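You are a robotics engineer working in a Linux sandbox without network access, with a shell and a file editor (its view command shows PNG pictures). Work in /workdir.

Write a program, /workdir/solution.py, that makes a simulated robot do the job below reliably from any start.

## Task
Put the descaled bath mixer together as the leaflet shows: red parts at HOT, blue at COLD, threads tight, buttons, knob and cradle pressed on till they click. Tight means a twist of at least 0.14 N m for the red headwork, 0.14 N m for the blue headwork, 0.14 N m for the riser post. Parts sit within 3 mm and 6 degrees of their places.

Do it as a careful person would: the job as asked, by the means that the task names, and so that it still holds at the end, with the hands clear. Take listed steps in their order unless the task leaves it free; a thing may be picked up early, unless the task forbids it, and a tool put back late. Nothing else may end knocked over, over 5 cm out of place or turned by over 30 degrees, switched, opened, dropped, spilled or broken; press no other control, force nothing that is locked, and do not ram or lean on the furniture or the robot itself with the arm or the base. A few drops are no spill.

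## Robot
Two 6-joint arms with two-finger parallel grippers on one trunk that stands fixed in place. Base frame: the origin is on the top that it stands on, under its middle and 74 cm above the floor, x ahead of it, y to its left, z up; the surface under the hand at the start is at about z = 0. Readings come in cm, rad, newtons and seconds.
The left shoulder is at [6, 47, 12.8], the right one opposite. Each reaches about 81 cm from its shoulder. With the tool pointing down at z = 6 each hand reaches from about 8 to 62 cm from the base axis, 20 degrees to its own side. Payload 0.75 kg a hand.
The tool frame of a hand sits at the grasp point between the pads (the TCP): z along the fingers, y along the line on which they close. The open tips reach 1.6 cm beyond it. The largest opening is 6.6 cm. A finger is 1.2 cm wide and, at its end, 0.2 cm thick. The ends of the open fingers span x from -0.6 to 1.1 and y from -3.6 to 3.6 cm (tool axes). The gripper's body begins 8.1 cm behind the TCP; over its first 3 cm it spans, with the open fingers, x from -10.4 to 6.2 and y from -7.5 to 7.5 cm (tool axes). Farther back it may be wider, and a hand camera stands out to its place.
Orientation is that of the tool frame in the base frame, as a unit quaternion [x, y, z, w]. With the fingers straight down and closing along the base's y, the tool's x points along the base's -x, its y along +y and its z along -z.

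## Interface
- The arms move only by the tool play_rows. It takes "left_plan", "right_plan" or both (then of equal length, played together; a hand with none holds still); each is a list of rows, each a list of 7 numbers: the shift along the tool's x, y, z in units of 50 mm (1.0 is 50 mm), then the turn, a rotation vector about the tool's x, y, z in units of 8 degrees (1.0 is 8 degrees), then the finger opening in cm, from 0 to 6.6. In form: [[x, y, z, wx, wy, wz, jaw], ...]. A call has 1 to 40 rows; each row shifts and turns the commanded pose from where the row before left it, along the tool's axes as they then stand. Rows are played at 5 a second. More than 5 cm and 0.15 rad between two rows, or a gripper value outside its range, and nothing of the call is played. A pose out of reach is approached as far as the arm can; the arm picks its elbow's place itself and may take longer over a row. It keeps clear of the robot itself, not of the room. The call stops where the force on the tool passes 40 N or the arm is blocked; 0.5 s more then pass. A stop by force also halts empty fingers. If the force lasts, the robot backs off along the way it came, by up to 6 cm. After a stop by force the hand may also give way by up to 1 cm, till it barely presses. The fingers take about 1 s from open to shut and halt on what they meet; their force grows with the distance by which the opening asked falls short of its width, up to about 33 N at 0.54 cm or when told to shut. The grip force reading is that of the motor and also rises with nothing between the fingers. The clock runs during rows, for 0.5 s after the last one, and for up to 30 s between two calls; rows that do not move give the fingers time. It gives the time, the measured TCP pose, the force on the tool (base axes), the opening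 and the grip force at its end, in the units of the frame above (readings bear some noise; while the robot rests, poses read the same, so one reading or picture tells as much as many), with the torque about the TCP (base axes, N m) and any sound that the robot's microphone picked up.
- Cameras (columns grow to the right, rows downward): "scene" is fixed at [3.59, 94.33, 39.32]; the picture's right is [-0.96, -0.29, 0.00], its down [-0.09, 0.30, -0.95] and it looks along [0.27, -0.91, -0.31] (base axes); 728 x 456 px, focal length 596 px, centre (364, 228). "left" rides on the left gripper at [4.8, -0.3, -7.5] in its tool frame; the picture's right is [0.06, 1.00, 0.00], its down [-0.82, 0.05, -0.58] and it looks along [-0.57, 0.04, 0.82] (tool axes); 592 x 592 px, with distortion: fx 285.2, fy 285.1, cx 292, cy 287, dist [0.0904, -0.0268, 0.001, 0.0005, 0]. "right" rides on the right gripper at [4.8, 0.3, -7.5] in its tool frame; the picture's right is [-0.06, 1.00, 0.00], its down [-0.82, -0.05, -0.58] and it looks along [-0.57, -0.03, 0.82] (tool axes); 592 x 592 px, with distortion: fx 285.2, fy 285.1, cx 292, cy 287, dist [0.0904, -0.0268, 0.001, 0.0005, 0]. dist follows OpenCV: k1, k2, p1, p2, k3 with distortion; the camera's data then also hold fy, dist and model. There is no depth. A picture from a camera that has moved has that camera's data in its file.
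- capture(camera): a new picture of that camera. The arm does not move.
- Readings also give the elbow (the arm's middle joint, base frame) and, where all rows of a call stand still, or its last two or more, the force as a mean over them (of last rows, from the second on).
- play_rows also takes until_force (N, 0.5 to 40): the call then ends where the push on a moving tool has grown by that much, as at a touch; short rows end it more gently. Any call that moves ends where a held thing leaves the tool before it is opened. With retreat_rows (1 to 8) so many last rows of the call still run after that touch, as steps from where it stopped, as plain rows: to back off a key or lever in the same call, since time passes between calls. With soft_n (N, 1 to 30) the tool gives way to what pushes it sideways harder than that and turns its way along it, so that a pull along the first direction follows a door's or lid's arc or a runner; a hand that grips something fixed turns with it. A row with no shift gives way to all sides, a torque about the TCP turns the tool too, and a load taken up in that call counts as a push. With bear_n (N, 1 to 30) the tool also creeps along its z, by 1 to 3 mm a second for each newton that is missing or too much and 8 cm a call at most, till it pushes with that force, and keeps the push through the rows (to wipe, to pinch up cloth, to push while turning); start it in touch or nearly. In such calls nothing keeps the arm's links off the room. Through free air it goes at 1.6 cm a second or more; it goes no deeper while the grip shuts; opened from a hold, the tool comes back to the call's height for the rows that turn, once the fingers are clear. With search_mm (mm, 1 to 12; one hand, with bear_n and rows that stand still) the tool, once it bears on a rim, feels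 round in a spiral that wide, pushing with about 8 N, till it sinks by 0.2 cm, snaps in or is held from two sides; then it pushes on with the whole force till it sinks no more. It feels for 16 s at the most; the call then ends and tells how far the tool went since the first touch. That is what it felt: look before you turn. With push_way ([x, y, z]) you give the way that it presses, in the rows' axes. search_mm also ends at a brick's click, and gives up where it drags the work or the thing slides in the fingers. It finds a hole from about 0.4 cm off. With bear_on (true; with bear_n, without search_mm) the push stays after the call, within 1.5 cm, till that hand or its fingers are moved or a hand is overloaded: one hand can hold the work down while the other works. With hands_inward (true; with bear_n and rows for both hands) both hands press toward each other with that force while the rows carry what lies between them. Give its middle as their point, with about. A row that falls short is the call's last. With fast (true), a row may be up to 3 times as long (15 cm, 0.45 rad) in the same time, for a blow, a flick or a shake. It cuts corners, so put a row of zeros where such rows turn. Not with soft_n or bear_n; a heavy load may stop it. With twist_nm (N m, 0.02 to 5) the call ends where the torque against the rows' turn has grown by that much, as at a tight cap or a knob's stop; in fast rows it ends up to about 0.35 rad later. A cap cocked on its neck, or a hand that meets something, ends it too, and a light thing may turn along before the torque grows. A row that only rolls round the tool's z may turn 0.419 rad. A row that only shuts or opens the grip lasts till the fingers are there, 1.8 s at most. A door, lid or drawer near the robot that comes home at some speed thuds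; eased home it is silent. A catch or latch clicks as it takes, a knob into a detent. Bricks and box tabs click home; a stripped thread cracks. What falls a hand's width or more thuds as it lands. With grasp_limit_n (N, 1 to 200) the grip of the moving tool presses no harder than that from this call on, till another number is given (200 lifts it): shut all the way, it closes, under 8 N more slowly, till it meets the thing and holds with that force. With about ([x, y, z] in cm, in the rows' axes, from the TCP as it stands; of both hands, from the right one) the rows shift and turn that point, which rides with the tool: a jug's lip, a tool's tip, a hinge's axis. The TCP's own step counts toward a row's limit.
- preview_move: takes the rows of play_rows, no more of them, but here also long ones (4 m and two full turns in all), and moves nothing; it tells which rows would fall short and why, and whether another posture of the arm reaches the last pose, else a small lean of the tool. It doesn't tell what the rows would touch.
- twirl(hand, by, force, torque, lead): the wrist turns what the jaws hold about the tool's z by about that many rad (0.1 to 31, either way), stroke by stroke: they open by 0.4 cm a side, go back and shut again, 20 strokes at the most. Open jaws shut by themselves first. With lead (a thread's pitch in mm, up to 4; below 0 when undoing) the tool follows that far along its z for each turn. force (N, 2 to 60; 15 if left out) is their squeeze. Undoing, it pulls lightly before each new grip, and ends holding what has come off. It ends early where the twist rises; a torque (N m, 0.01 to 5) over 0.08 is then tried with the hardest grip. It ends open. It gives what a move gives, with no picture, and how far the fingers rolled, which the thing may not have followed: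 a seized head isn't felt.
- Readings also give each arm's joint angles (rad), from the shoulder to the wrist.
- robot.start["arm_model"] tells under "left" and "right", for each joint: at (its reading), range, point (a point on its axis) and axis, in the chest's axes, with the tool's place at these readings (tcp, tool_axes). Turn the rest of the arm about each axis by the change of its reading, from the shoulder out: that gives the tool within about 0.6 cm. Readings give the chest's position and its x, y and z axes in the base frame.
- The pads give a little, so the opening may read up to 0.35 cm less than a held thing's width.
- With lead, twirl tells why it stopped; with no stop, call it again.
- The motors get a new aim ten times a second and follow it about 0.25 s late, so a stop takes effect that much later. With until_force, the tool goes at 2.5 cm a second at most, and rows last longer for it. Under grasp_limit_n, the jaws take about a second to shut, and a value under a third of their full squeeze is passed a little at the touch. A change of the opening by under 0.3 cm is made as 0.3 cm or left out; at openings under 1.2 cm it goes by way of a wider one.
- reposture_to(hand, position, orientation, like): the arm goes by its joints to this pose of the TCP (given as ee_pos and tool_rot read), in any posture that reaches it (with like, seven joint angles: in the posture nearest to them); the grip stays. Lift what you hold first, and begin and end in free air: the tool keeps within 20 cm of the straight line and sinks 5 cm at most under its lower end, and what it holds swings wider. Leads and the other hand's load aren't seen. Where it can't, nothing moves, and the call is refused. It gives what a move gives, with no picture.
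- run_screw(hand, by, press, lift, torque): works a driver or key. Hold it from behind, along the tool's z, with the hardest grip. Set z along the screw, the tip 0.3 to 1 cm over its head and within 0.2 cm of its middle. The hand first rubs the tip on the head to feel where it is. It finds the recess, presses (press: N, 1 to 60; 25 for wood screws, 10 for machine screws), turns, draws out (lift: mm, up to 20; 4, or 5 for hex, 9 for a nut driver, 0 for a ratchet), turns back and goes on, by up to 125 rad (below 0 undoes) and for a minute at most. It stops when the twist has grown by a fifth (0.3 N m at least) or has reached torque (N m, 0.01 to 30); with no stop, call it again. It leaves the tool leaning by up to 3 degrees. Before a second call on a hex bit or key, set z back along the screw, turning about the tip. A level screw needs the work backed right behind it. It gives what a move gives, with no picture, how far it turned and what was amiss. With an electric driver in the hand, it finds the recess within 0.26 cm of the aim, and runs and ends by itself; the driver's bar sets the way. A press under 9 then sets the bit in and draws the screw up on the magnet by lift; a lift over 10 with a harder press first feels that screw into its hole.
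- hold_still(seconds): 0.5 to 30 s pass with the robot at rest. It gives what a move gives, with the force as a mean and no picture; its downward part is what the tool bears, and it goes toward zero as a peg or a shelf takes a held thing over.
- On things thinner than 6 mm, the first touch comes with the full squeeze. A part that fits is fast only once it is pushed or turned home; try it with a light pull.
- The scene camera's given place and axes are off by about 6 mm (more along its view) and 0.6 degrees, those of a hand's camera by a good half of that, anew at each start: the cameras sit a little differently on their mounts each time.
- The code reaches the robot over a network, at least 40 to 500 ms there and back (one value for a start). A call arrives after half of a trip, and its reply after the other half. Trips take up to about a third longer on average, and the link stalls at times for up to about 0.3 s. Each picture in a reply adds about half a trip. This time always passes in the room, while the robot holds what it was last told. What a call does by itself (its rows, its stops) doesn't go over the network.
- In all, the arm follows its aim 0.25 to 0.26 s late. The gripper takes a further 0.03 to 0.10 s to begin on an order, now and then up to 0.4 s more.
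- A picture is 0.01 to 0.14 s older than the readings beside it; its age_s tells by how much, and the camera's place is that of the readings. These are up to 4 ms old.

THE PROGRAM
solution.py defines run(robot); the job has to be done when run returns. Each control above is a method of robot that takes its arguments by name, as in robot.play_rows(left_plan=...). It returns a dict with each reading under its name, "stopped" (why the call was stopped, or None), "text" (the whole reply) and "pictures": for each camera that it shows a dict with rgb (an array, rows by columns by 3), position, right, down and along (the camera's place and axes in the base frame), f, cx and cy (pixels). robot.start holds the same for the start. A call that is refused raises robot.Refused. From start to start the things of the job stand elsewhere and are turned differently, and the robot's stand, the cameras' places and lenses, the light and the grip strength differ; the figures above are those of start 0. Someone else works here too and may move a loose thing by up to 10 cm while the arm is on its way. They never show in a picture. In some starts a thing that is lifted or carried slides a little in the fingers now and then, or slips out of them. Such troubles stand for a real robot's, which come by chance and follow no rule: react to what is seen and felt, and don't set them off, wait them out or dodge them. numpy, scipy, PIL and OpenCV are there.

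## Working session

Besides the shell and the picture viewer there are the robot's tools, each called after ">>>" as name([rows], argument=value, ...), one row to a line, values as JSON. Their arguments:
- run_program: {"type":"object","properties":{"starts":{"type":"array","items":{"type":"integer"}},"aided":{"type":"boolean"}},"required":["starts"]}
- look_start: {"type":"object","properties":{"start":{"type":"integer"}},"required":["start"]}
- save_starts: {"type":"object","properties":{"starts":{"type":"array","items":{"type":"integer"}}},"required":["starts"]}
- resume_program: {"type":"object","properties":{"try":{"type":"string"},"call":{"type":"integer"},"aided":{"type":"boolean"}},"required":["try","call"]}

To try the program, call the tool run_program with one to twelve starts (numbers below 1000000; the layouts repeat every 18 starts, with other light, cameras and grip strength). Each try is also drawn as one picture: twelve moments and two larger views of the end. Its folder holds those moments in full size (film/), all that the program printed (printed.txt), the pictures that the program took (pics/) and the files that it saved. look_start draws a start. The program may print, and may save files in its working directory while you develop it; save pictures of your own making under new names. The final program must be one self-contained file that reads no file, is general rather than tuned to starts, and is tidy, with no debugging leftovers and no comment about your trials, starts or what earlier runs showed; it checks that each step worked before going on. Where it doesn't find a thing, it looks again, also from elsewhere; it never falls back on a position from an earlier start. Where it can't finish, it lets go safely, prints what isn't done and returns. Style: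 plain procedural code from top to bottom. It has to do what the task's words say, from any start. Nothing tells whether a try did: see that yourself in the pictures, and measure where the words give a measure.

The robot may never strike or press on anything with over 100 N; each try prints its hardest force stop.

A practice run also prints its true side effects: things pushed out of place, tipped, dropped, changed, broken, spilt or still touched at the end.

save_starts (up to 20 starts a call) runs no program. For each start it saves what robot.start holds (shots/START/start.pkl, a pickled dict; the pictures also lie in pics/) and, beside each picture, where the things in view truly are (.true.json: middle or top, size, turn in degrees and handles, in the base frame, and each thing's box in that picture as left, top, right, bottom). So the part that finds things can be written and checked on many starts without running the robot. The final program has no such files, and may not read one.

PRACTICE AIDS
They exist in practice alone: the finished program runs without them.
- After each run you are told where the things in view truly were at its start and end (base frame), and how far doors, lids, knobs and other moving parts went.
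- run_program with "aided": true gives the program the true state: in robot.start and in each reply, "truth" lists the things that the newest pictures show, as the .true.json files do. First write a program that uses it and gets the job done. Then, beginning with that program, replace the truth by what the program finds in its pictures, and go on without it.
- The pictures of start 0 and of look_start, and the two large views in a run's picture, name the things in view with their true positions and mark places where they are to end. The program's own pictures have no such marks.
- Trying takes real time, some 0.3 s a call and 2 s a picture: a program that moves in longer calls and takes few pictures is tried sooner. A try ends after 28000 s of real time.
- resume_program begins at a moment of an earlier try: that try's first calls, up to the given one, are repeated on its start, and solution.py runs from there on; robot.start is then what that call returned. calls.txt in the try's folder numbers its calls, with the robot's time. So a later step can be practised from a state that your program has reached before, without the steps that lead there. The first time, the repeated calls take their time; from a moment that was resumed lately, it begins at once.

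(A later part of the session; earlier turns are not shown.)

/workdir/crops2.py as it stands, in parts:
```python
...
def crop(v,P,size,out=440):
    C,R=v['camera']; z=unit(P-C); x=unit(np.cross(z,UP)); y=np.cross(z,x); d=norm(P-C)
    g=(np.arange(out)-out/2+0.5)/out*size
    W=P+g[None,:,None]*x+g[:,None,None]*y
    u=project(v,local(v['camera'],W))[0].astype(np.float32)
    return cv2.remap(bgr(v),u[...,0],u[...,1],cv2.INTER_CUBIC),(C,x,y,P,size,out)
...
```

>>> run_program(starts=[262,263,264,265,266,267,268,269,270,271,272,276])

```text
start 262: the program ran to its end; ended at 1425 s after 731 calls; force stops 0; side effects: none; picture: runs/030_start262/film.png
truly, at the start (base frame, cm): bath mixer body middle [30.8, 3.5, 4.6], turned -76.0 degrees; washer jumper middle [21.7, 27.7, 2.3], turned -9.0 degrees; bell shroud middle [23.1, 36.1, 2.4], turned -76.0 degrees; washer jumper middle [9.0, 33.1, 0.6], turned 164.0 degrees; bell shroud middle [28.6, 43.4, 2.1], turned 4.0 degrees; diverter piston middle [29.8, 28.8, 2.4], turned 166.0 degrees; cross handle middle [29.8, -20.1, 1.8], turned -83.0 degrees; cross handle middle [29.1, -32.1, 1.8], turned -114.0 degrees; shower handset middle [44.6, -25.9, 3.4], turned -83.0 degrees; red headwork middle [33.0, 33.1, 2.1], turned -58.0 degrees; red index button middle [17.2, 26.4, 1.5], turned -76.0 degrees; blue headwork middle [34.0, 25.0, 2.1], turned -63.0 degrees; blue index button middle [19.4, 19.5, 1.5], turned 21.0 degrees; diverter knob middle [28.9, 22.9, 1.9], turned 122.0 degrees; riser post middle [36.4, -20.3, 6.2], turned -83.0 degrees; handset cradle middle [37.8, -31.7, 3.1], turned -83.0 degrees
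truly, at the end (base frame, cm): bath mixer body middle [30.8, 3.6, 4.6], turned -75.0 degrees; bell shroud middle [30.9, 13.0, 10.1], turned -102.0 degrees; bell shroud middle [35.3, -4.6, 10.1], turned -165.0 degrees; cross handle middle [35.3, -4.5, 12.6], turned -75.0 degrees; cross handle middle [30.8, 12.9, 12.6], turned 16.0 degrees; shower handset middle [32.7, 5.6, 19.8], turned -76.0 degrees; red index button middle [30.8, 12.9, 14.4], turned -83.0 degrees; blue index button middle [35.3, -4.5, 14.3], turned -113.0 degrees; diverter knob middle [27.7, 2.8, 9.3], turned 10.0 degrees; riser post middle [33.1, 4.2, 13.6], turned -42.0 degrees; handset cradle middle [33.1, 4.2, 20.0], turned -75.0 degrees; valve parts board middle [23.9, 30.7, 1.0], turned -76.0 degrees; orange towel middle [44.9, 50.9, 2.5], its own corners [[43.2, 58.8, 0.5], [35.8, 46.7, 1.5], [54.9, 48.3, 0.3], [40.1, 55.9, 5.4]], 24% lying open; shower parts board middle [36.8, -26.3, 2.2], turned -84.0 degrees

start 263: the program ran to its end; ended at 1273 s after 604 calls; force stops 1, the hardest at 40 N; side effects: none; picture: runs/030_start263/film.png
truly, at the start (base frame, cm): bath mixer body middle [25.8, 0.8, 4.6], turned -90.0 degrees; washer jumper middle [30.4, 36.8, 2.3], turned 128.0 degrees; bell shroud middle [24.2, 40.5, 2.0], turned 26.0 degrees; washer jumper middle [29.1, 29.9, 2.3], turned 139.0 degrees; bell shroud middle [41.3, 31.9, 2.4], turned 98.0 degrees; diverter piston middle [35.3, 20.6, 2.4], turned -121.0 degrees; cross handle middle [20.7, -24.5, 1.8], turned -91.0 degrees; cross handle middle [17.7, -33.6, 1.8], turned 127.0 degrees; shower handset middle [35.6, -29.9, 3.4], turned -96.0 degrees; red headwork middle [35.8, 39.5,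 2.1], turned 127.0 degrees; red index button middle [24.9, 28.8, 1.5], turned 110.0 degrees; blue headwork middle [40.3, 21.3, 2.1], turned -140.0 degrees; blue index button middle [23.8, 19.2, 1.1], turned 121.0 degrees; diverter knob middle [32.0, 22.2, 1.9], turned -96.0 degrees; riser post middle [29.2, -23.3, 2.1], turned 95.0 degrees; handset cradle middle [27.6, -34.0, 3.1], turned -96.0 degrees
truly, at the end (base frame, cm): bath mixer body middle [25.6, 1.0, 4.6], turned -90.0 degrees; bell shroud middle [27.9, -8.1, 10.1], turned 170.0 degrees; bell shroud middle [27.9, 9.9, 10.1], turned 40.0 degrees; cross handle middle [27.8, -8.0, 12.6], turned 178.0 degrees; cross handle middle [27.9, 10.0, 12.6], turned 179.0 degrees; shower handset middle [27.8, 2.5, 19.8], turned -90.0 degrees; red index button middle [27.9, 10.0, 14.3], turned 93.0 degrees; blue index button middle [27.8, -8.0, 14.3], turned 100.0 degrees; diverter knob middle [22.3, 1.0, 9.3], turned -121.0 degrees; riser post middle [27.9, 1.0, 13.6], turned 169.0 degrees; handset cradle middle [27.9, 1.0, 20.0], turned -89.0 degrees; shower parts board middle [27.7, -28.6, 2.2], turned -97.0 degrees; valve parts board middle [34.5, 29.1, 1.0], turned -96.0 degrees; yellow t-shirt middle [49.2, -44.1, 3.1], its own corners (two of the hem, then the upper outer ends) [[45.9, -44.8, 0.9], [48.4, -45.8, 0.1], [54.0, -53.3, 0.1], [47.6, -33.8, 0.2]], the middle of its top edge [53.7, -42.9, 0.2], 22% lying open

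start 264: the program ran to its end; ended at 1104 s after 590 calls; force stops 0; side effects: none; picture: runs/030_start264/film.png
truly, at the start (base frame, cm): bath mixer body middle [30.2, -4.0, 4.6], turned -173.0 degrees; washer jumper middle [37.1, 22.4, 2.3], turned -34.0 degrees; bell shroud middle [41.8, 17.0, 2.1], turned 96.0 degrees; washer jumper middle [26.0, 25.5, 2.3], turned 88.0 degrees; bell shroud middle [31.3, 24.0, 2.4], turned -82.0 degrees; diverter piston middle [32.9, 34.5, 2.4], turned 112.0 degrees; cross handle middle [27.9, -18.3, 1.0], turned -53.0 degrees; cross handle middle [32.3, -35.7, 1.8], turned -81.0 degrees; shower handset middle [46.0, -32.4, 3.4], turned -81.0 degrees; red headwork middle [48.8, 29.3, 1.3], turned -95.0 degrees; red index button middle [21.0, 22.8, 1.5], turned 44.0 degrees; blue headwork middle [42.9, 25.4, 1.0], turned 22.0 degrees; blue index button middle [21.6, 11.6, 0.7], turned -64.0 degrees; diverter knob middle [29.8, 18.0, 1.9], turned -82.0 degrees; riser post middle [38.3, -30.3, 2.1], turned -143.0 degrees; handset cradle middle [39.4, -38.5, 3.1], turned -81.0 degrees
truly, at the end (base frame, cm): bath mixer body middle [30.4, -4.0, 4.6], turned -174.0 degrees; bell shroud middle [21.8, -7.4, 10.1], turned 85.0 degrees; bell shroud middle [39.5, -5.3, 10.1], turned 13.0 degrees; cross handle middle [39.6, -5.3, 12.6], turned -85.0 degrees; cross handle middle [21.7, -7.4, 12.6], turned -84.0 degrees; shower handset middle [32.3, -6.1, 19.8], turned -174.0 degrees; red index button middle [39.6, -5.3, 14.3], turned -163.0 degrees; blue index button middle [21.7, -7.3, 14.3], turned -58.0 degrees; diverter knob middle [30.0, -0.7, 9.3], turned -95.0 degrees; riser post middle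 [30.7, -6.3, 13.6], turned -76.0 degrees; handset cradle middle [30.7, -6.3, 20.0], turned -174.0 degrees; shower parts board middle [38.5, -33.1, 2.2], turned -81.0 degrees; valve parts board middle [30.5, 25.4, 1.0], turned -82.0 degrees

start 265: the program ran to its end; ended at 1470 s after 646 calls; force stops 0; side effects: none; picture: runs/030_start265/film.png
truly, at the start (base frame, cm): bath mixer body middle [33.3, 4.0, 4.6], turned -76.0 degrees; washer jumper middle [37.0, 38.3, 1.7], turned 6.0 degrees; bell shroud middle [34.4, 24.1, 2.4], turned -130.0 degrees; washer jumper middle [24.6, 35.4, 2.3], turned -157.0 degrees; bell shroud middle [27.4, 29.8, 2.4], turned -76.0 degrees; diverter piston middle [35.9, 33.1, 2.4], turned -125.0 degrees; cross handle middle [32.6, -20.6, 1.8], turned -80.0 degrees; cross handle middle [34.0, -29.0, 1.8], turned -80.0 degrees; shower handset middle [47.7, -25.7, 3.4], turned -80.0 degrees; red headwork middle [32.4, 38.3, 4.2], turned -76.0 degrees; red index button middle [15.7, 25.4, 0.7], turned 13.0 degrees; blue headwork middle [23.8, 43.2, 1.0], turned 103.0 degrees; blue index button middle [22.9, 18.6, 0.7], turned 78.0 degrees; diverter knob middle [26.5, 23.7, 1.9], turned -76.0 degrees; riser post middle [38.1, -10.3, 1.3], turned 115.0 degrees; handset cradle middle [41.1, -31.8, 3.1], turned -80.0 degrees
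truly, at the end (base frame, cm): bath mixer body middle [33.1, 3.9, 4.6], turned -77.0 degrees; bell shroud middle [33.3, 13.1, 10.1], turned -135.0 degrees; bell shroud middle [37.5, -4.4, 10.1], turned -15.0 degrees; cross handle middle [33.3, 13.3, 12.6], turned 15.0 degrees; cross handle middle [37.4, -4.3, 12.6], turned 14.0 degrees; shower handset middle [35.0, 5.9, 19.8], turned -77.0 degrees; red index button middle [33.3, 13.2, 14.3], turned -37.0 degrees; blue index button middle [37.4, -4.3, 14.3], turned 91.0 degrees; diverter knob middle [29.9, 3.2, 9.3], turned -118.0 degrees; riser post middle [35.3, 4.5, 13.6], turned -25.0 degrees; handset cradle middle [35.3, 4.5, 20.0], turned -76.0 degrees; valve parts board middle [26.4, 31.2, 1.0], turned -75.0 degrees; orange towel middle [47.7, 51.2, 2.5], its own corners [[46.0, 59.1, 0.5], [38.6, 47.0, 1.5], [57.6, 48.5, 0.3], [42.9, 56.3, 5.4]], 24% lying open; shower parts board middle [39.8, -26.5, 2.2], turned -81.0 degrees

start 266: the program ran to its end; ended at 1126 s after 573 calls; force stops 0; side effects: none; picture: runs/030_start266/film.png
truly, at the start (base frame, cm): bath mixer body middle [30.3, -5.4, 4.6], turned 9.0 degrees; washer jumper middle [17.1, 29.2, 2.3], turned -162.0 degrees; bell shroud middle [36.5, 20.6, 2.4], turned 23.0 degrees; washer jumper middle [26.3, 31.3, 2.3], turned 38.0 degrees; bell shroud middle [27.5, 25.1, 2.4], turned -79.0 degrees; diverter piston middle [23.7, 35.1, 2.4], turned -109.0 degrees; cross handle middle [28.7, -21.7, 1.8], turned 113.0 degrees; cross handle middle [29.6, -34.9, 1.8], turned 76.0 degrees; shower handset middle [44.4, -28.3, 3.4], turned -82.0 degrees; red headwork middle [33.0, 33.3, 4.2], turned -79.0 degrees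; red index button middle [15.7, 19.2, 1.0], turned -89.0 degrees; blue headwork middle [35.1, 27.7, 2.1], turned -78.0 degrees; blue index button middle [17.7, 6.8, 0.7], turned -158.0 degrees; diverter knob middle [29.6, 19.7, 1.9], turned 144.0 degrees; riser post middle [36.1, -22.9, 6.2], turned -82.0 degrees; handset cradle middle [37.7, -34.3, 3.1], turned -82.0 degrees
truly, at the end (base frame, cm): bath mixer body middle [30.3, -5.5, 4.6], turned 7.0 degrees; bell shroud middle [21.2, -4.4, 10.1], turned -31.0 degrees; bell shroud middle [38.9, -2.2, 10.1], turned 118.0 degrees; cross handle middle [21.0, -4.4, 12.6], turned 98.0 degrees; shower handset middle [28.4, -3.4, 19.8], turned 7.0 degrees; red index button middle [21.1, -4.4, 14.3], turned 43.0 degrees; diverter knob middle [30.7, -8.8, 9.3], turned -145.0 degrees; riser post middle [30.0, -3.2, 13.6], turned -75.0 degrees; handset cradle middle [30.0, -3.2, 20.0], turned -173.0 degrees; valve parts board middle [26.6, 26.5, 1.0], turned -78.0 degrees; shower parts board middle [36.7, -28.9, 2.2], turned -82.0 degrees; orange towel middle [48.8, 45.5, 2.5], its own corners [[47.6, 53.4, 0.5], [39.5, 41.8, 1.5], [58.6, 42.3, 0.3], [44.3, 50.8, 5.4]], 24% lying open

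start 267: the program ran to its end; ended at 1408 s after 696 calls; force stops 0; side effects: none; picture: runs/030_start267/film.png
truly, at the start (base frame, cm): bath mixer body middle [35.6, -3.4, 4.6], turned -96.0 degrees; washer jumper middle [45.7, 17.9, 2.3], turned -20.0 degrees; bell shroud middle [49.3, 29.3, 2.4], turned -68.0 degrees; washer jumper middle [25.0, 27.4, 0.6], turned -97.0 degrees; bell shroud middle [39.0, 22.9, 2.4], turned -96.0 degrees; diverter piston middle [31.3, 31.6, 2.4], turned 108.0 degrees; cross handle middle [25.3, -21.1, 1.8], turned 151.0 degrees; cross handle middle [23.6, -38.4, 1.8], turned 170.0 degrees; shower handset middle [39.9, -34.6, 3.4], turned -96.0 degrees; red headwork middle [38.7, 36.8, 1.0], turned 88.0 degrees; red index button middle [29.7, 22.9, 1.5], turned 97.0 degrees; blue headwork middle [42.1, 27.6, 2.1], turned -78.0 degrees; blue index button middle [30.4, 18.2, 1.5], turned -96.0 degrees; diverter knob middle [39.2, 16.7, 1.9], turned 76.0 degrees; riser post middle [33.1, -27.3, 6.2], turned -96.0 degrees; handset cradle middle [31.9, -38.7, 3.1], turned -96.0 degrees
truly, at the end (base frame, cm): bath mixer body middle [35.4, -3.3, 4.6], turned -95.0 degrees; bell shroud middle [36.8, -12.6, 10.1], turned -51.0 degrees; cross handle middle [36.9, -12.5, 12.6], turned -96.0 degrees; shower handset middle [37.9, -2.0, 19.8], turned -95.0 degrees; blue index button middle [36.9, -12.5, 14.3], turned -32.0 degrees; diverter knob middle [32.1, -3.1, 9.3], turned 55.0 degrees; riser post middle [37.7, -3.5, 13.6], turned -76.0 degrees; handset cradle middle [37.7, -3.5, 20.0], turned -95.0 degrees; shower parts board middle [31.7, -33.3, 2.2], turned -97.0 degrees; valve parts board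 middle [38.8, 24.4, 1.0], turned -96.0 degrees; yellow t-shirt middle [53.5, -48.7, 3.1], its own corners (two of the hem, then the upper outer ends) [[50.2, -49.5, 0.9], [52.7, -50.5, 0.1], [58.4, -57.9, 0.1], [51.9, -38.5, 0.2]], the middle of its top edge [58.0, -47.5, 0.2], 22% lying open

start 268: the program ran to its end; ended at 1319 s after 614 calls; force stops 0; side effects: none; picture: runs/030_start268/film.png
truly, at the start (base frame, cm): bath mixer body middle [32.4, -1.2, 4.6], turned -127.0 degrees; washer jumper middle [35.8, 33.2, 2.3], turned -166.0 degrees; bell shroud middle [29.3, 34.6, 2.4], turned -78.0 degrees; washer jumper middle [22.0, 30.0, 2.3], turned -78.0 degrees; bell shroud middle [30.7, 27.7, 2.4], turned -78.0 degrees; diverter piston middle [39.4, 39.6, 1.6], turned -178.0 degrees; cross handle middle [33.7, -22.2, 1.8], turned -78.0 degrees; cross handle middle [32.2, -31.3, 1.8], turned 177.0 degrees; shower handset middle [49.0, -26.8, 3.4], turned -78.0 degrees; red headwork middle [33.7, 39.7, 2.1], turned 150.0 degrees; red index button middle [23.0, 25.1, 1.5], turned -78.0 degrees; blue headwork middle [34.0, 22.5, 2.1], turned -170.0 degrees; blue index button middle [21.5, 16.1, 1.0], turned -25.0 degrees; diverter knob middle [29.5, 21.6, 1.9], turned -78.0 degrees; riser post middle [40.3, -21.9, 6.2], turned -78.0 degrees; handset cradle middle [42.6, -33.1, 3.1], turned -78.0 degrees
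truly, at the end (base frame, cm): bath mixer body middle [32.3, -1.3, 4.6], turned -128.0 degrees; bell shroud middle [28.7, -9.9, 10.1], turned -29.0 degrees; bell shroud middle [39.6, 4.5, 10.1], turned -33.0 degrees; diverter piston middle [34.1, -2.8, 8.8], turned 88.0 degrees; cross handle middle [28.7, -9.9, 12.6], turned -127.0 degrees; cross handle middle [39.6, 4.4, 12.6], turned 143.0 degrees; shower handset middle [35.0, -1.7, 19.8], turned -128.0 degrees; red index button middle [39.6, 4.4, 14.3], turned -10.0 degrees; blue index button middle [28.7, -9.9, 14.3], turned 178.0 degrees; diverter knob middle [29.7, 0.7, 9.3], turned -91.0 degrees; riser post middle [34.2, -2.8, 13.6], turned -57.0 degrees; handset cradle middle [34.2, -2.8, 20.0], turned -128.0 degrees; valve parts board middle [29.8, 29.0, 1.0], turned -78.0 degrees; shower parts board middle [41.2, -27.8, 2.2], turned -79.0 degrees; orange towel middle [51.8, 48.2, 2.5], its own corners [[50.5, 56.2, 0.5], [42.6, 44.4, 1.5], [61.7, 45.1, 0.3], [47.3, 53.5, 5.4]], 24% lying open

start 269: the program ran to its end; ended at 1254 s after 642 calls; force stops 0; side effects: none; picture: runs/030_start269/film.png
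truly, at the start (base frame, cm): bath mixer body middle [38.0, 3.7, 4.6], turned -87.0 degrees; washer jumper middle [28.7, 38.3, 2.3], turned -87.0 degrees; bell shroud middle [34.8, 39.3, 2.4], turned 41.0 degrees; washer jumper middle [28.9, 33.8, 2.3], turned -87.0 degrees; bell shroud middle [34.5, 29.6, 2.4], turned -150.0 degrees; diverter piston middle [25.6, 43.6, 0.8], turned -178.0 degrees; cross handle middle [32.6, -21.1, 1.8], turned -89.0 degrees; cross handle middle [31.0, -30.8, 1.8], turned -88.0 degrees; shower handset middle [46.7, -28.5, 3.4], turned -89.0 degrees; red headwork middle [41.5, 41.3, 2.1], turned 152.0 degrees; red index button middle [29.2, 28.8, 1.5], turned -87.0 degrees; blue headwork middle [42.5, 23.3, 2.1], turned -149.0 degrees; blue index button middle [24.7, 21.8, 0.7], turned -59.0 degrees; diverter knob middle [34.2, 22.7, 1.9], turned 37.0 degrees; riser post middle [39.1, -22.0, 6.2], turned -89.0 degrees; handset cradle middle [39.3, -33.5, 3.1], turned -89.0 degrees
truly, at the end (base frame, cm): bath mixer body middle [37.6, 3.7, 4.6], turned -89.0 degrees; bell shroud middle [40.2, -5.2, 10.1], turned 83.0 degrees; bell shroud middle [39.7, 12.8, 10.1], turned -157.0 degrees; cross handle middle [40.0, -5.2, 12.6], turned 2.0 degrees; cross handle middle [39.7, 12.7, 12.6], turned 92.0 degrees; shower handset middle [39.9, 5.3, 19.8], turned -89.0 degrees; red index button middle [39.7, 12.8, 14.3], turned -95.0 degrees; blue index button middle [40.1, -5.2, 14.3], turned 38.0 degrees; diverter knob middle [34.3, 3.7, 9.3], turned -103.0 degrees; riser post middle [39.9, 3.8, 13.6], turned 148.0 degrees; handset cradle middle [39.9, 3.8, 20.0], turned -89.0 degrees; valve parts board middle [36.6, 31.7, 1.0],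 turned -87.0 degrees; shower parts board middle [38.9, -28.1, 2.2], turned -90.0 degrees; orange towel middle [61.2, 47.3, 2.5], its own corners [[61.1, 55.4, 0.5], [51.5, 45.0, 1.5], [70.5, 42.8, 0.3], [57.5, 53.2, 5.4]], 24% lying open

start 270: the program ran to its end; ended at 1325 s after 605 calls; force stops 0; side effects: none; picture: runs/030_start270/film.png
truly, at the start (base frame, cm): bath mixer body middle [33.8, 4.1, 4.6], turned -94.0 degrees; washer jumper middle [31.7, 36.3, 2.3], turned -176.0 degrees; bell shroud middle [47.2, 42.4, 2.0], turned -56.0 degrees; washer jumper middle [36.9, 40.8, 2.3], turned -4.0 degrees; bell shroud middle [42.0, 20.8, 2.2], turned 9.0 degrees; diverter piston middle [31.2, 25.8, 2.4], turned -102.0 degrees; cross handle middle [23.8, -20.8, 1.8], turned -171.0 degrees; cross handle middle [21.1, -31.8, 1.8], turned -76.0 degrees; shower handset middle [39.0, -26.5, 3.4], turned -94.0 degrees; red headwork middle [25.4, 43.2, 1.1], turned 128.0 degrees; red index button middle [26.2, 30.5, 1.5], turned 33.0 degrees; blue headwork middle [47.1, 34.9, 2.1], turned -25.0 degrees; blue index button middle [22.2, 12.6, 0.7], turned -145.0 degrees; diverter knob middle [35.9, 24.3, 1.9], turned 179.0 degrees; riser post middle [32.0, -19.4, 6.2], turned -94.0 degrees; handset cradle middle [31.2, -30.9, 3.1], turned -94.0 degrees
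truly, at the end (base frame, cm): bath mixer body middle [33.7, 4.1, 4.6], turned -94.0 degrees; bell shroud middle [36.7, 12.8, 10.1], turned -156.0 degrees; bell shroud middle [35.4, -5.2, 10.1], turned 24.0 degrees; cross handle middle [35.4, -5.1, 12.6], turned 85.0 degrees; cross handle middle [36.7, 12.9, 12.6], turned -4.0 degrees; shower handset middle [36.2, 5.4, 19.8], turned -95.0 degrees; red index button middle [36.7, 12.9, 14.3], turned 38.0 degrees; blue index button middle [35.3, -5.1, 14.3], turned -152.0 degrees; diverter knob middle [30.4, 4.3, 9.3], turned -179.0 degrees; riser post middle [36.0, 3.9, 13.6], turned -41.0 degrees; handset cradle middle [36.0, 3.9, 20.0], turned -95.0 degrees; valve parts board middle [35.7, 32.0, 1.0], turned -94.0 degrees; shower parts board middle [31.4, -25.5, 2.2], turned -94.0 degrees; yellow t-shirt middle [53.5, -40.5, 3.1], its own corners (two of the hem, then the upper outer ends) [[50.2, -41.4, 0.9], [52.7, -42.3, 0.1], [58.7, -49.5, 0.1], [51.4, -30.4, 0.2]], the middle of its top edge [58.0, -39.1, 0.2], 22% lying open

start 271: the program ran to its end; ended at 1464 s after 683 calls; force stops 0; side effects: none; picture: runs/030_start271/film.png
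truly, at the start (base frame, cm): bath mixer body middle [31.0, 1.8, 4.6], turned -80.0 degrees; washer jumper middle [28.9, 33.8, 2.3], turned -1.0 degrees; bell shroud middle [37.3, 31.7, 2.1], turned -161.0 degrees; washer jumper middle [12.0, 27.8, 0.6], turned -87.0 degrees; bell shroud middle [36.5, 22.8, 2.4], turned -154.0 degrees; diverter piston middle [29.2, 30.3, 2.4], turned -96.0 degrees; cross handle middle [28.7, -21.3, 1.8], turned -79.0 degrees; cross handle middle [25.7, -32.5, 1.3], turned -37.0 degrees; shower handset middle [43.9, -26.0, 3.4], turned -79.0 degrees; red headwork middle [25.2, 26.5, 2.1], turned 141.0 degrees; red index button middle [19.1, 25.6, 1.5], turned -80.0 degrees; blue headwork middle [33.8, 37.5, 2.1], turned -72.0 degrees; blue index button middle [21.7, 21.7, 1.5], turned 103.0 degrees; diverter knob middle [25.5, 22.0, 1.9], turned -80.0 degrees; riser post middle [35.5, -22.5, 2.1], turned 122.0 degrees; handset cradle middle [37.5, -32.3, 3.1], turned -79.0 degrees
truly, at the end (base frame, cm): bath mixer body middle [30.8, 2.1, 4.6], turned -80.0 degrees; bell shroud middle [34.8, -6.3, 10.1], turned 127.0 degrees; bell shroud middle [31.6, 11.3, 10.1], turned -125.0 degrees; cross handle middle [31.5, 11.3, 12.6], turned 100.0 degrees; cross handle middle [34.8, -6.3, 12.6], turned -81.0 degrees; shower handset middle [32.9, 4.0, 19.8], turned -80.0 degrees; red index button middle [31.5, 11.4, 14.3], turned -73.0 degrees; blue index button middle [34.8, -6.3, 14.3], turned -58.0 degrees; diverter knob middle [27.6, 1.5, 9.3], turned -121.0 degrees; riser post middle [33.1, 2.5, 13.6], turned -122.0 degrees; handset cradle middle [33.1, 2.6, 20.0], turned 101.0 degrees; valve parts board middle [26.0, 29.4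, 1.0], turned -80.0 degrees; shower parts board middle [36.0, -27.0, 2.2], turned -79.0 degrees; orange towel middle [48.4, 48.0, 2.5], its own corners [[47.3, 56.0, 0.5], [39.1, 44.4, 1.5], [58.2, 44.7, 0.3], [44.0, 53.4, 5.4]], 24% lying open

start 272: the program ran to its end; ended at 1332 s after 651 calls; force stops 0; side effects: none; picture: runs/030_start272/film.png
truly, at the start (base frame, cm): bath mixer body middle [27.8, -1.1, 4.6], turned 117.0 degrees; washer jumper middle [10.0, 22.6, 0.6], turned -71.0 degrees; bell shroud middle [20.6, 33.4, 2.4], turned -147.0 degrees; washer jumper middle [16.1, 25.6, 2.3], turned -76.0 degrees; bell shroud middle [23.4, 23.9, 2.4], turned 115.0 degrees; diverter piston middle [28.5, 35.2, 2.4], turned 140.0 degrees; cross handle middle [28.4, -25.8, 1.8], turned 162.0 degrees; cross handle middle [30.9, -39.4, 1.8], turned 155.0 degrees; shower handset middle [45.9, -29.8, 3.4], turned -76.0 degrees; red headwork middle [33.3, 33.6, 1.3], turned 40.0 degrees; red index button middle [13.7, 19.5, 1.1], turned -45.0 degrees; blue headwork middle [31.7, 25.5, 4.2], turned -76.0 degrees; blue index button middle [16.2, 14.4, 1.5], turned 90.0 degrees; diverter knob middle [24.1, 17.6, 1.9], turned -76.0 degrees; riser post middle [37.0, -25.3, 6.2], turned -76.0 degrees; handset cradle middle [39.9, -36.4, 3.1], turned -76.0 degrees
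truly, at the end (base frame, cm): bath mixer body middle [27.8, -1.2, 4.6], turned 117.0 degrees; bell shroud middle [21.7, 5.7, 10.1], turned -156.0 degrees; bell shroud middle [29.9, -10.3, 10.1], turned -163.0 degrees; cross handle middle [21.6, 5.7, 12.6], turned -153.0 degrees; cross handle middle [29.9, -10.3, 12.6], turned -152.0 degrees; shower handset middle [26.3, -3.4, 19.8], turned 117.0 degrees; red index button middle [29.9, -10.2, 14.3], turned 82.0 degrees; blue index button middle [21.6, 5.8, 14.3], turned -136.0 degrees; diverter knob middle [30.7, 0.3, 9.3], turned -122.0 degrees; riser post middle [25.8, -2.2, 13.6], turned -33.0 degrees; handset cradle middle [25.8, -2.2, 20.0], turned 117.0 degrees; valve parts board middle [23.8, 25.2, 1.0], turned -75.0 degrees; orange towel middle [45.0, 45.3, 2.5], its own corners [[43.3, 53.2, 0.5], [36.0, 41.0, 1.5], [55.0, 42.7, 0.3], [40.2, 50.3, 5.4]], 24% lying open; shower parts board middle [38.5, -31.1, 2.2], turned -76.0 degrees

start 276: the program ran to its end; ended at 1162 s after 582 calls; force stops 0; side effects: none; picture: runs/030_start276/film.png
truly, at the start (base frame, cm): bath mixer body middle [24.8, 1.1, 4.6], turned -165.0 degrees; washer jumper middle [22.4, 39.4, 0.6], turned 8.0 degrees; bell shroud middle [31.3, 28.8, 2.4], turned -156.0 degrees; washer jumper middle [25.4, 31.5, 2.3], turned 158.0 degrees; bell shroud middle [18.2, 28.6, 2.1], turned 39.0 degrees; diverter piston middle [38.3, 25.9, 2.4], turned -162.0 degrees; cross handle middle [24.1, -24.5, 1.8], turned 0.0 degrees; cross handle middle [21.4, -34.0, 1.8], turned 100.0 degrees; shower handset middle [37.6, -32.9, 3.4], turned -90.0 degrees; red headwork middle [37.4, 31.7, 4.2], turned -90.0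 degrees; red index button middle [23.1, 22.2, 1.5], turned 134.0 degrees; blue headwork middle [38.2, 18.9, 2.1], turned 53.0 degrees; blue index button middle [17.9, 16.8, 1.0], turned 88.0 degrees; diverter knob middle [28.1, 19.0, 1.9], turned -90.0 degrees; riser post middle [30.0, -26.4, 6.2], turned -90.0 degrees; handset cradle middle [30.1, -37.9, 3.1], turned -90.0 degrees
truly, at the end (base frame, cm): bath mixer body middle [24.8, 1.3, 4.6], turned -166.0 degrees; bell shroud middle [34.0, 1.2, 10.1], turned -134.0 degrees; bell shroud middle [16.6, -3.3, 10.1], turned 66.0 degrees; diverter piston middle [25.3, -1.0, 8.8], turned 169.0 degrees; cross handle middle [16.7, -3.3, 12.6], turned -76.0 degrees; cross handle middle [34.1, 1.3, 12.6], turned -165.0 degrees; shower handset middle [26.8, -0.7, 19.8], turned -166.0 degrees; red index button middle [34.0, 1.3, 14.3], turned 172.0 degrees; blue index button middle [16.6, -3.2, 14.3], turned 122.0 degrees; diverter knob middle [23.9, 4.4, 9.3], turned -106.0 degrees; riser post middle [25.3, -1.0, 13.6], turned -62.0 degrees; handset cradle middle [25.3, -1.0, 20.0], turned -166.0 degrees; shower parts board middle [29.9, -32.4, 2.2], turned -90.0 degrees; valve parts board middle [29.9, 26.2, 1.0], turned -90.0 degrees; yellow t-shirt middle [52.4, -44.9, 3.1], its own corners (two of the hem, then the upper outer ends) [[49.3, -46.1, 0.9], [51.8, -46.7, 0.1], [58.3, -53.5, 0.1], [49.7, -34.9, 0.2]], the middle of its top edge [56.8, -43.3, 0.2], 22% lying open; orange towel middle [55.3, 40.6, 2.5], its own corners [[55.6, 48.6, 0.5], [45.5, 38.7, 1.5], [64.3, 35.5, 0.3], [51.9, 46.6, 5.4]], 24% lying open
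```

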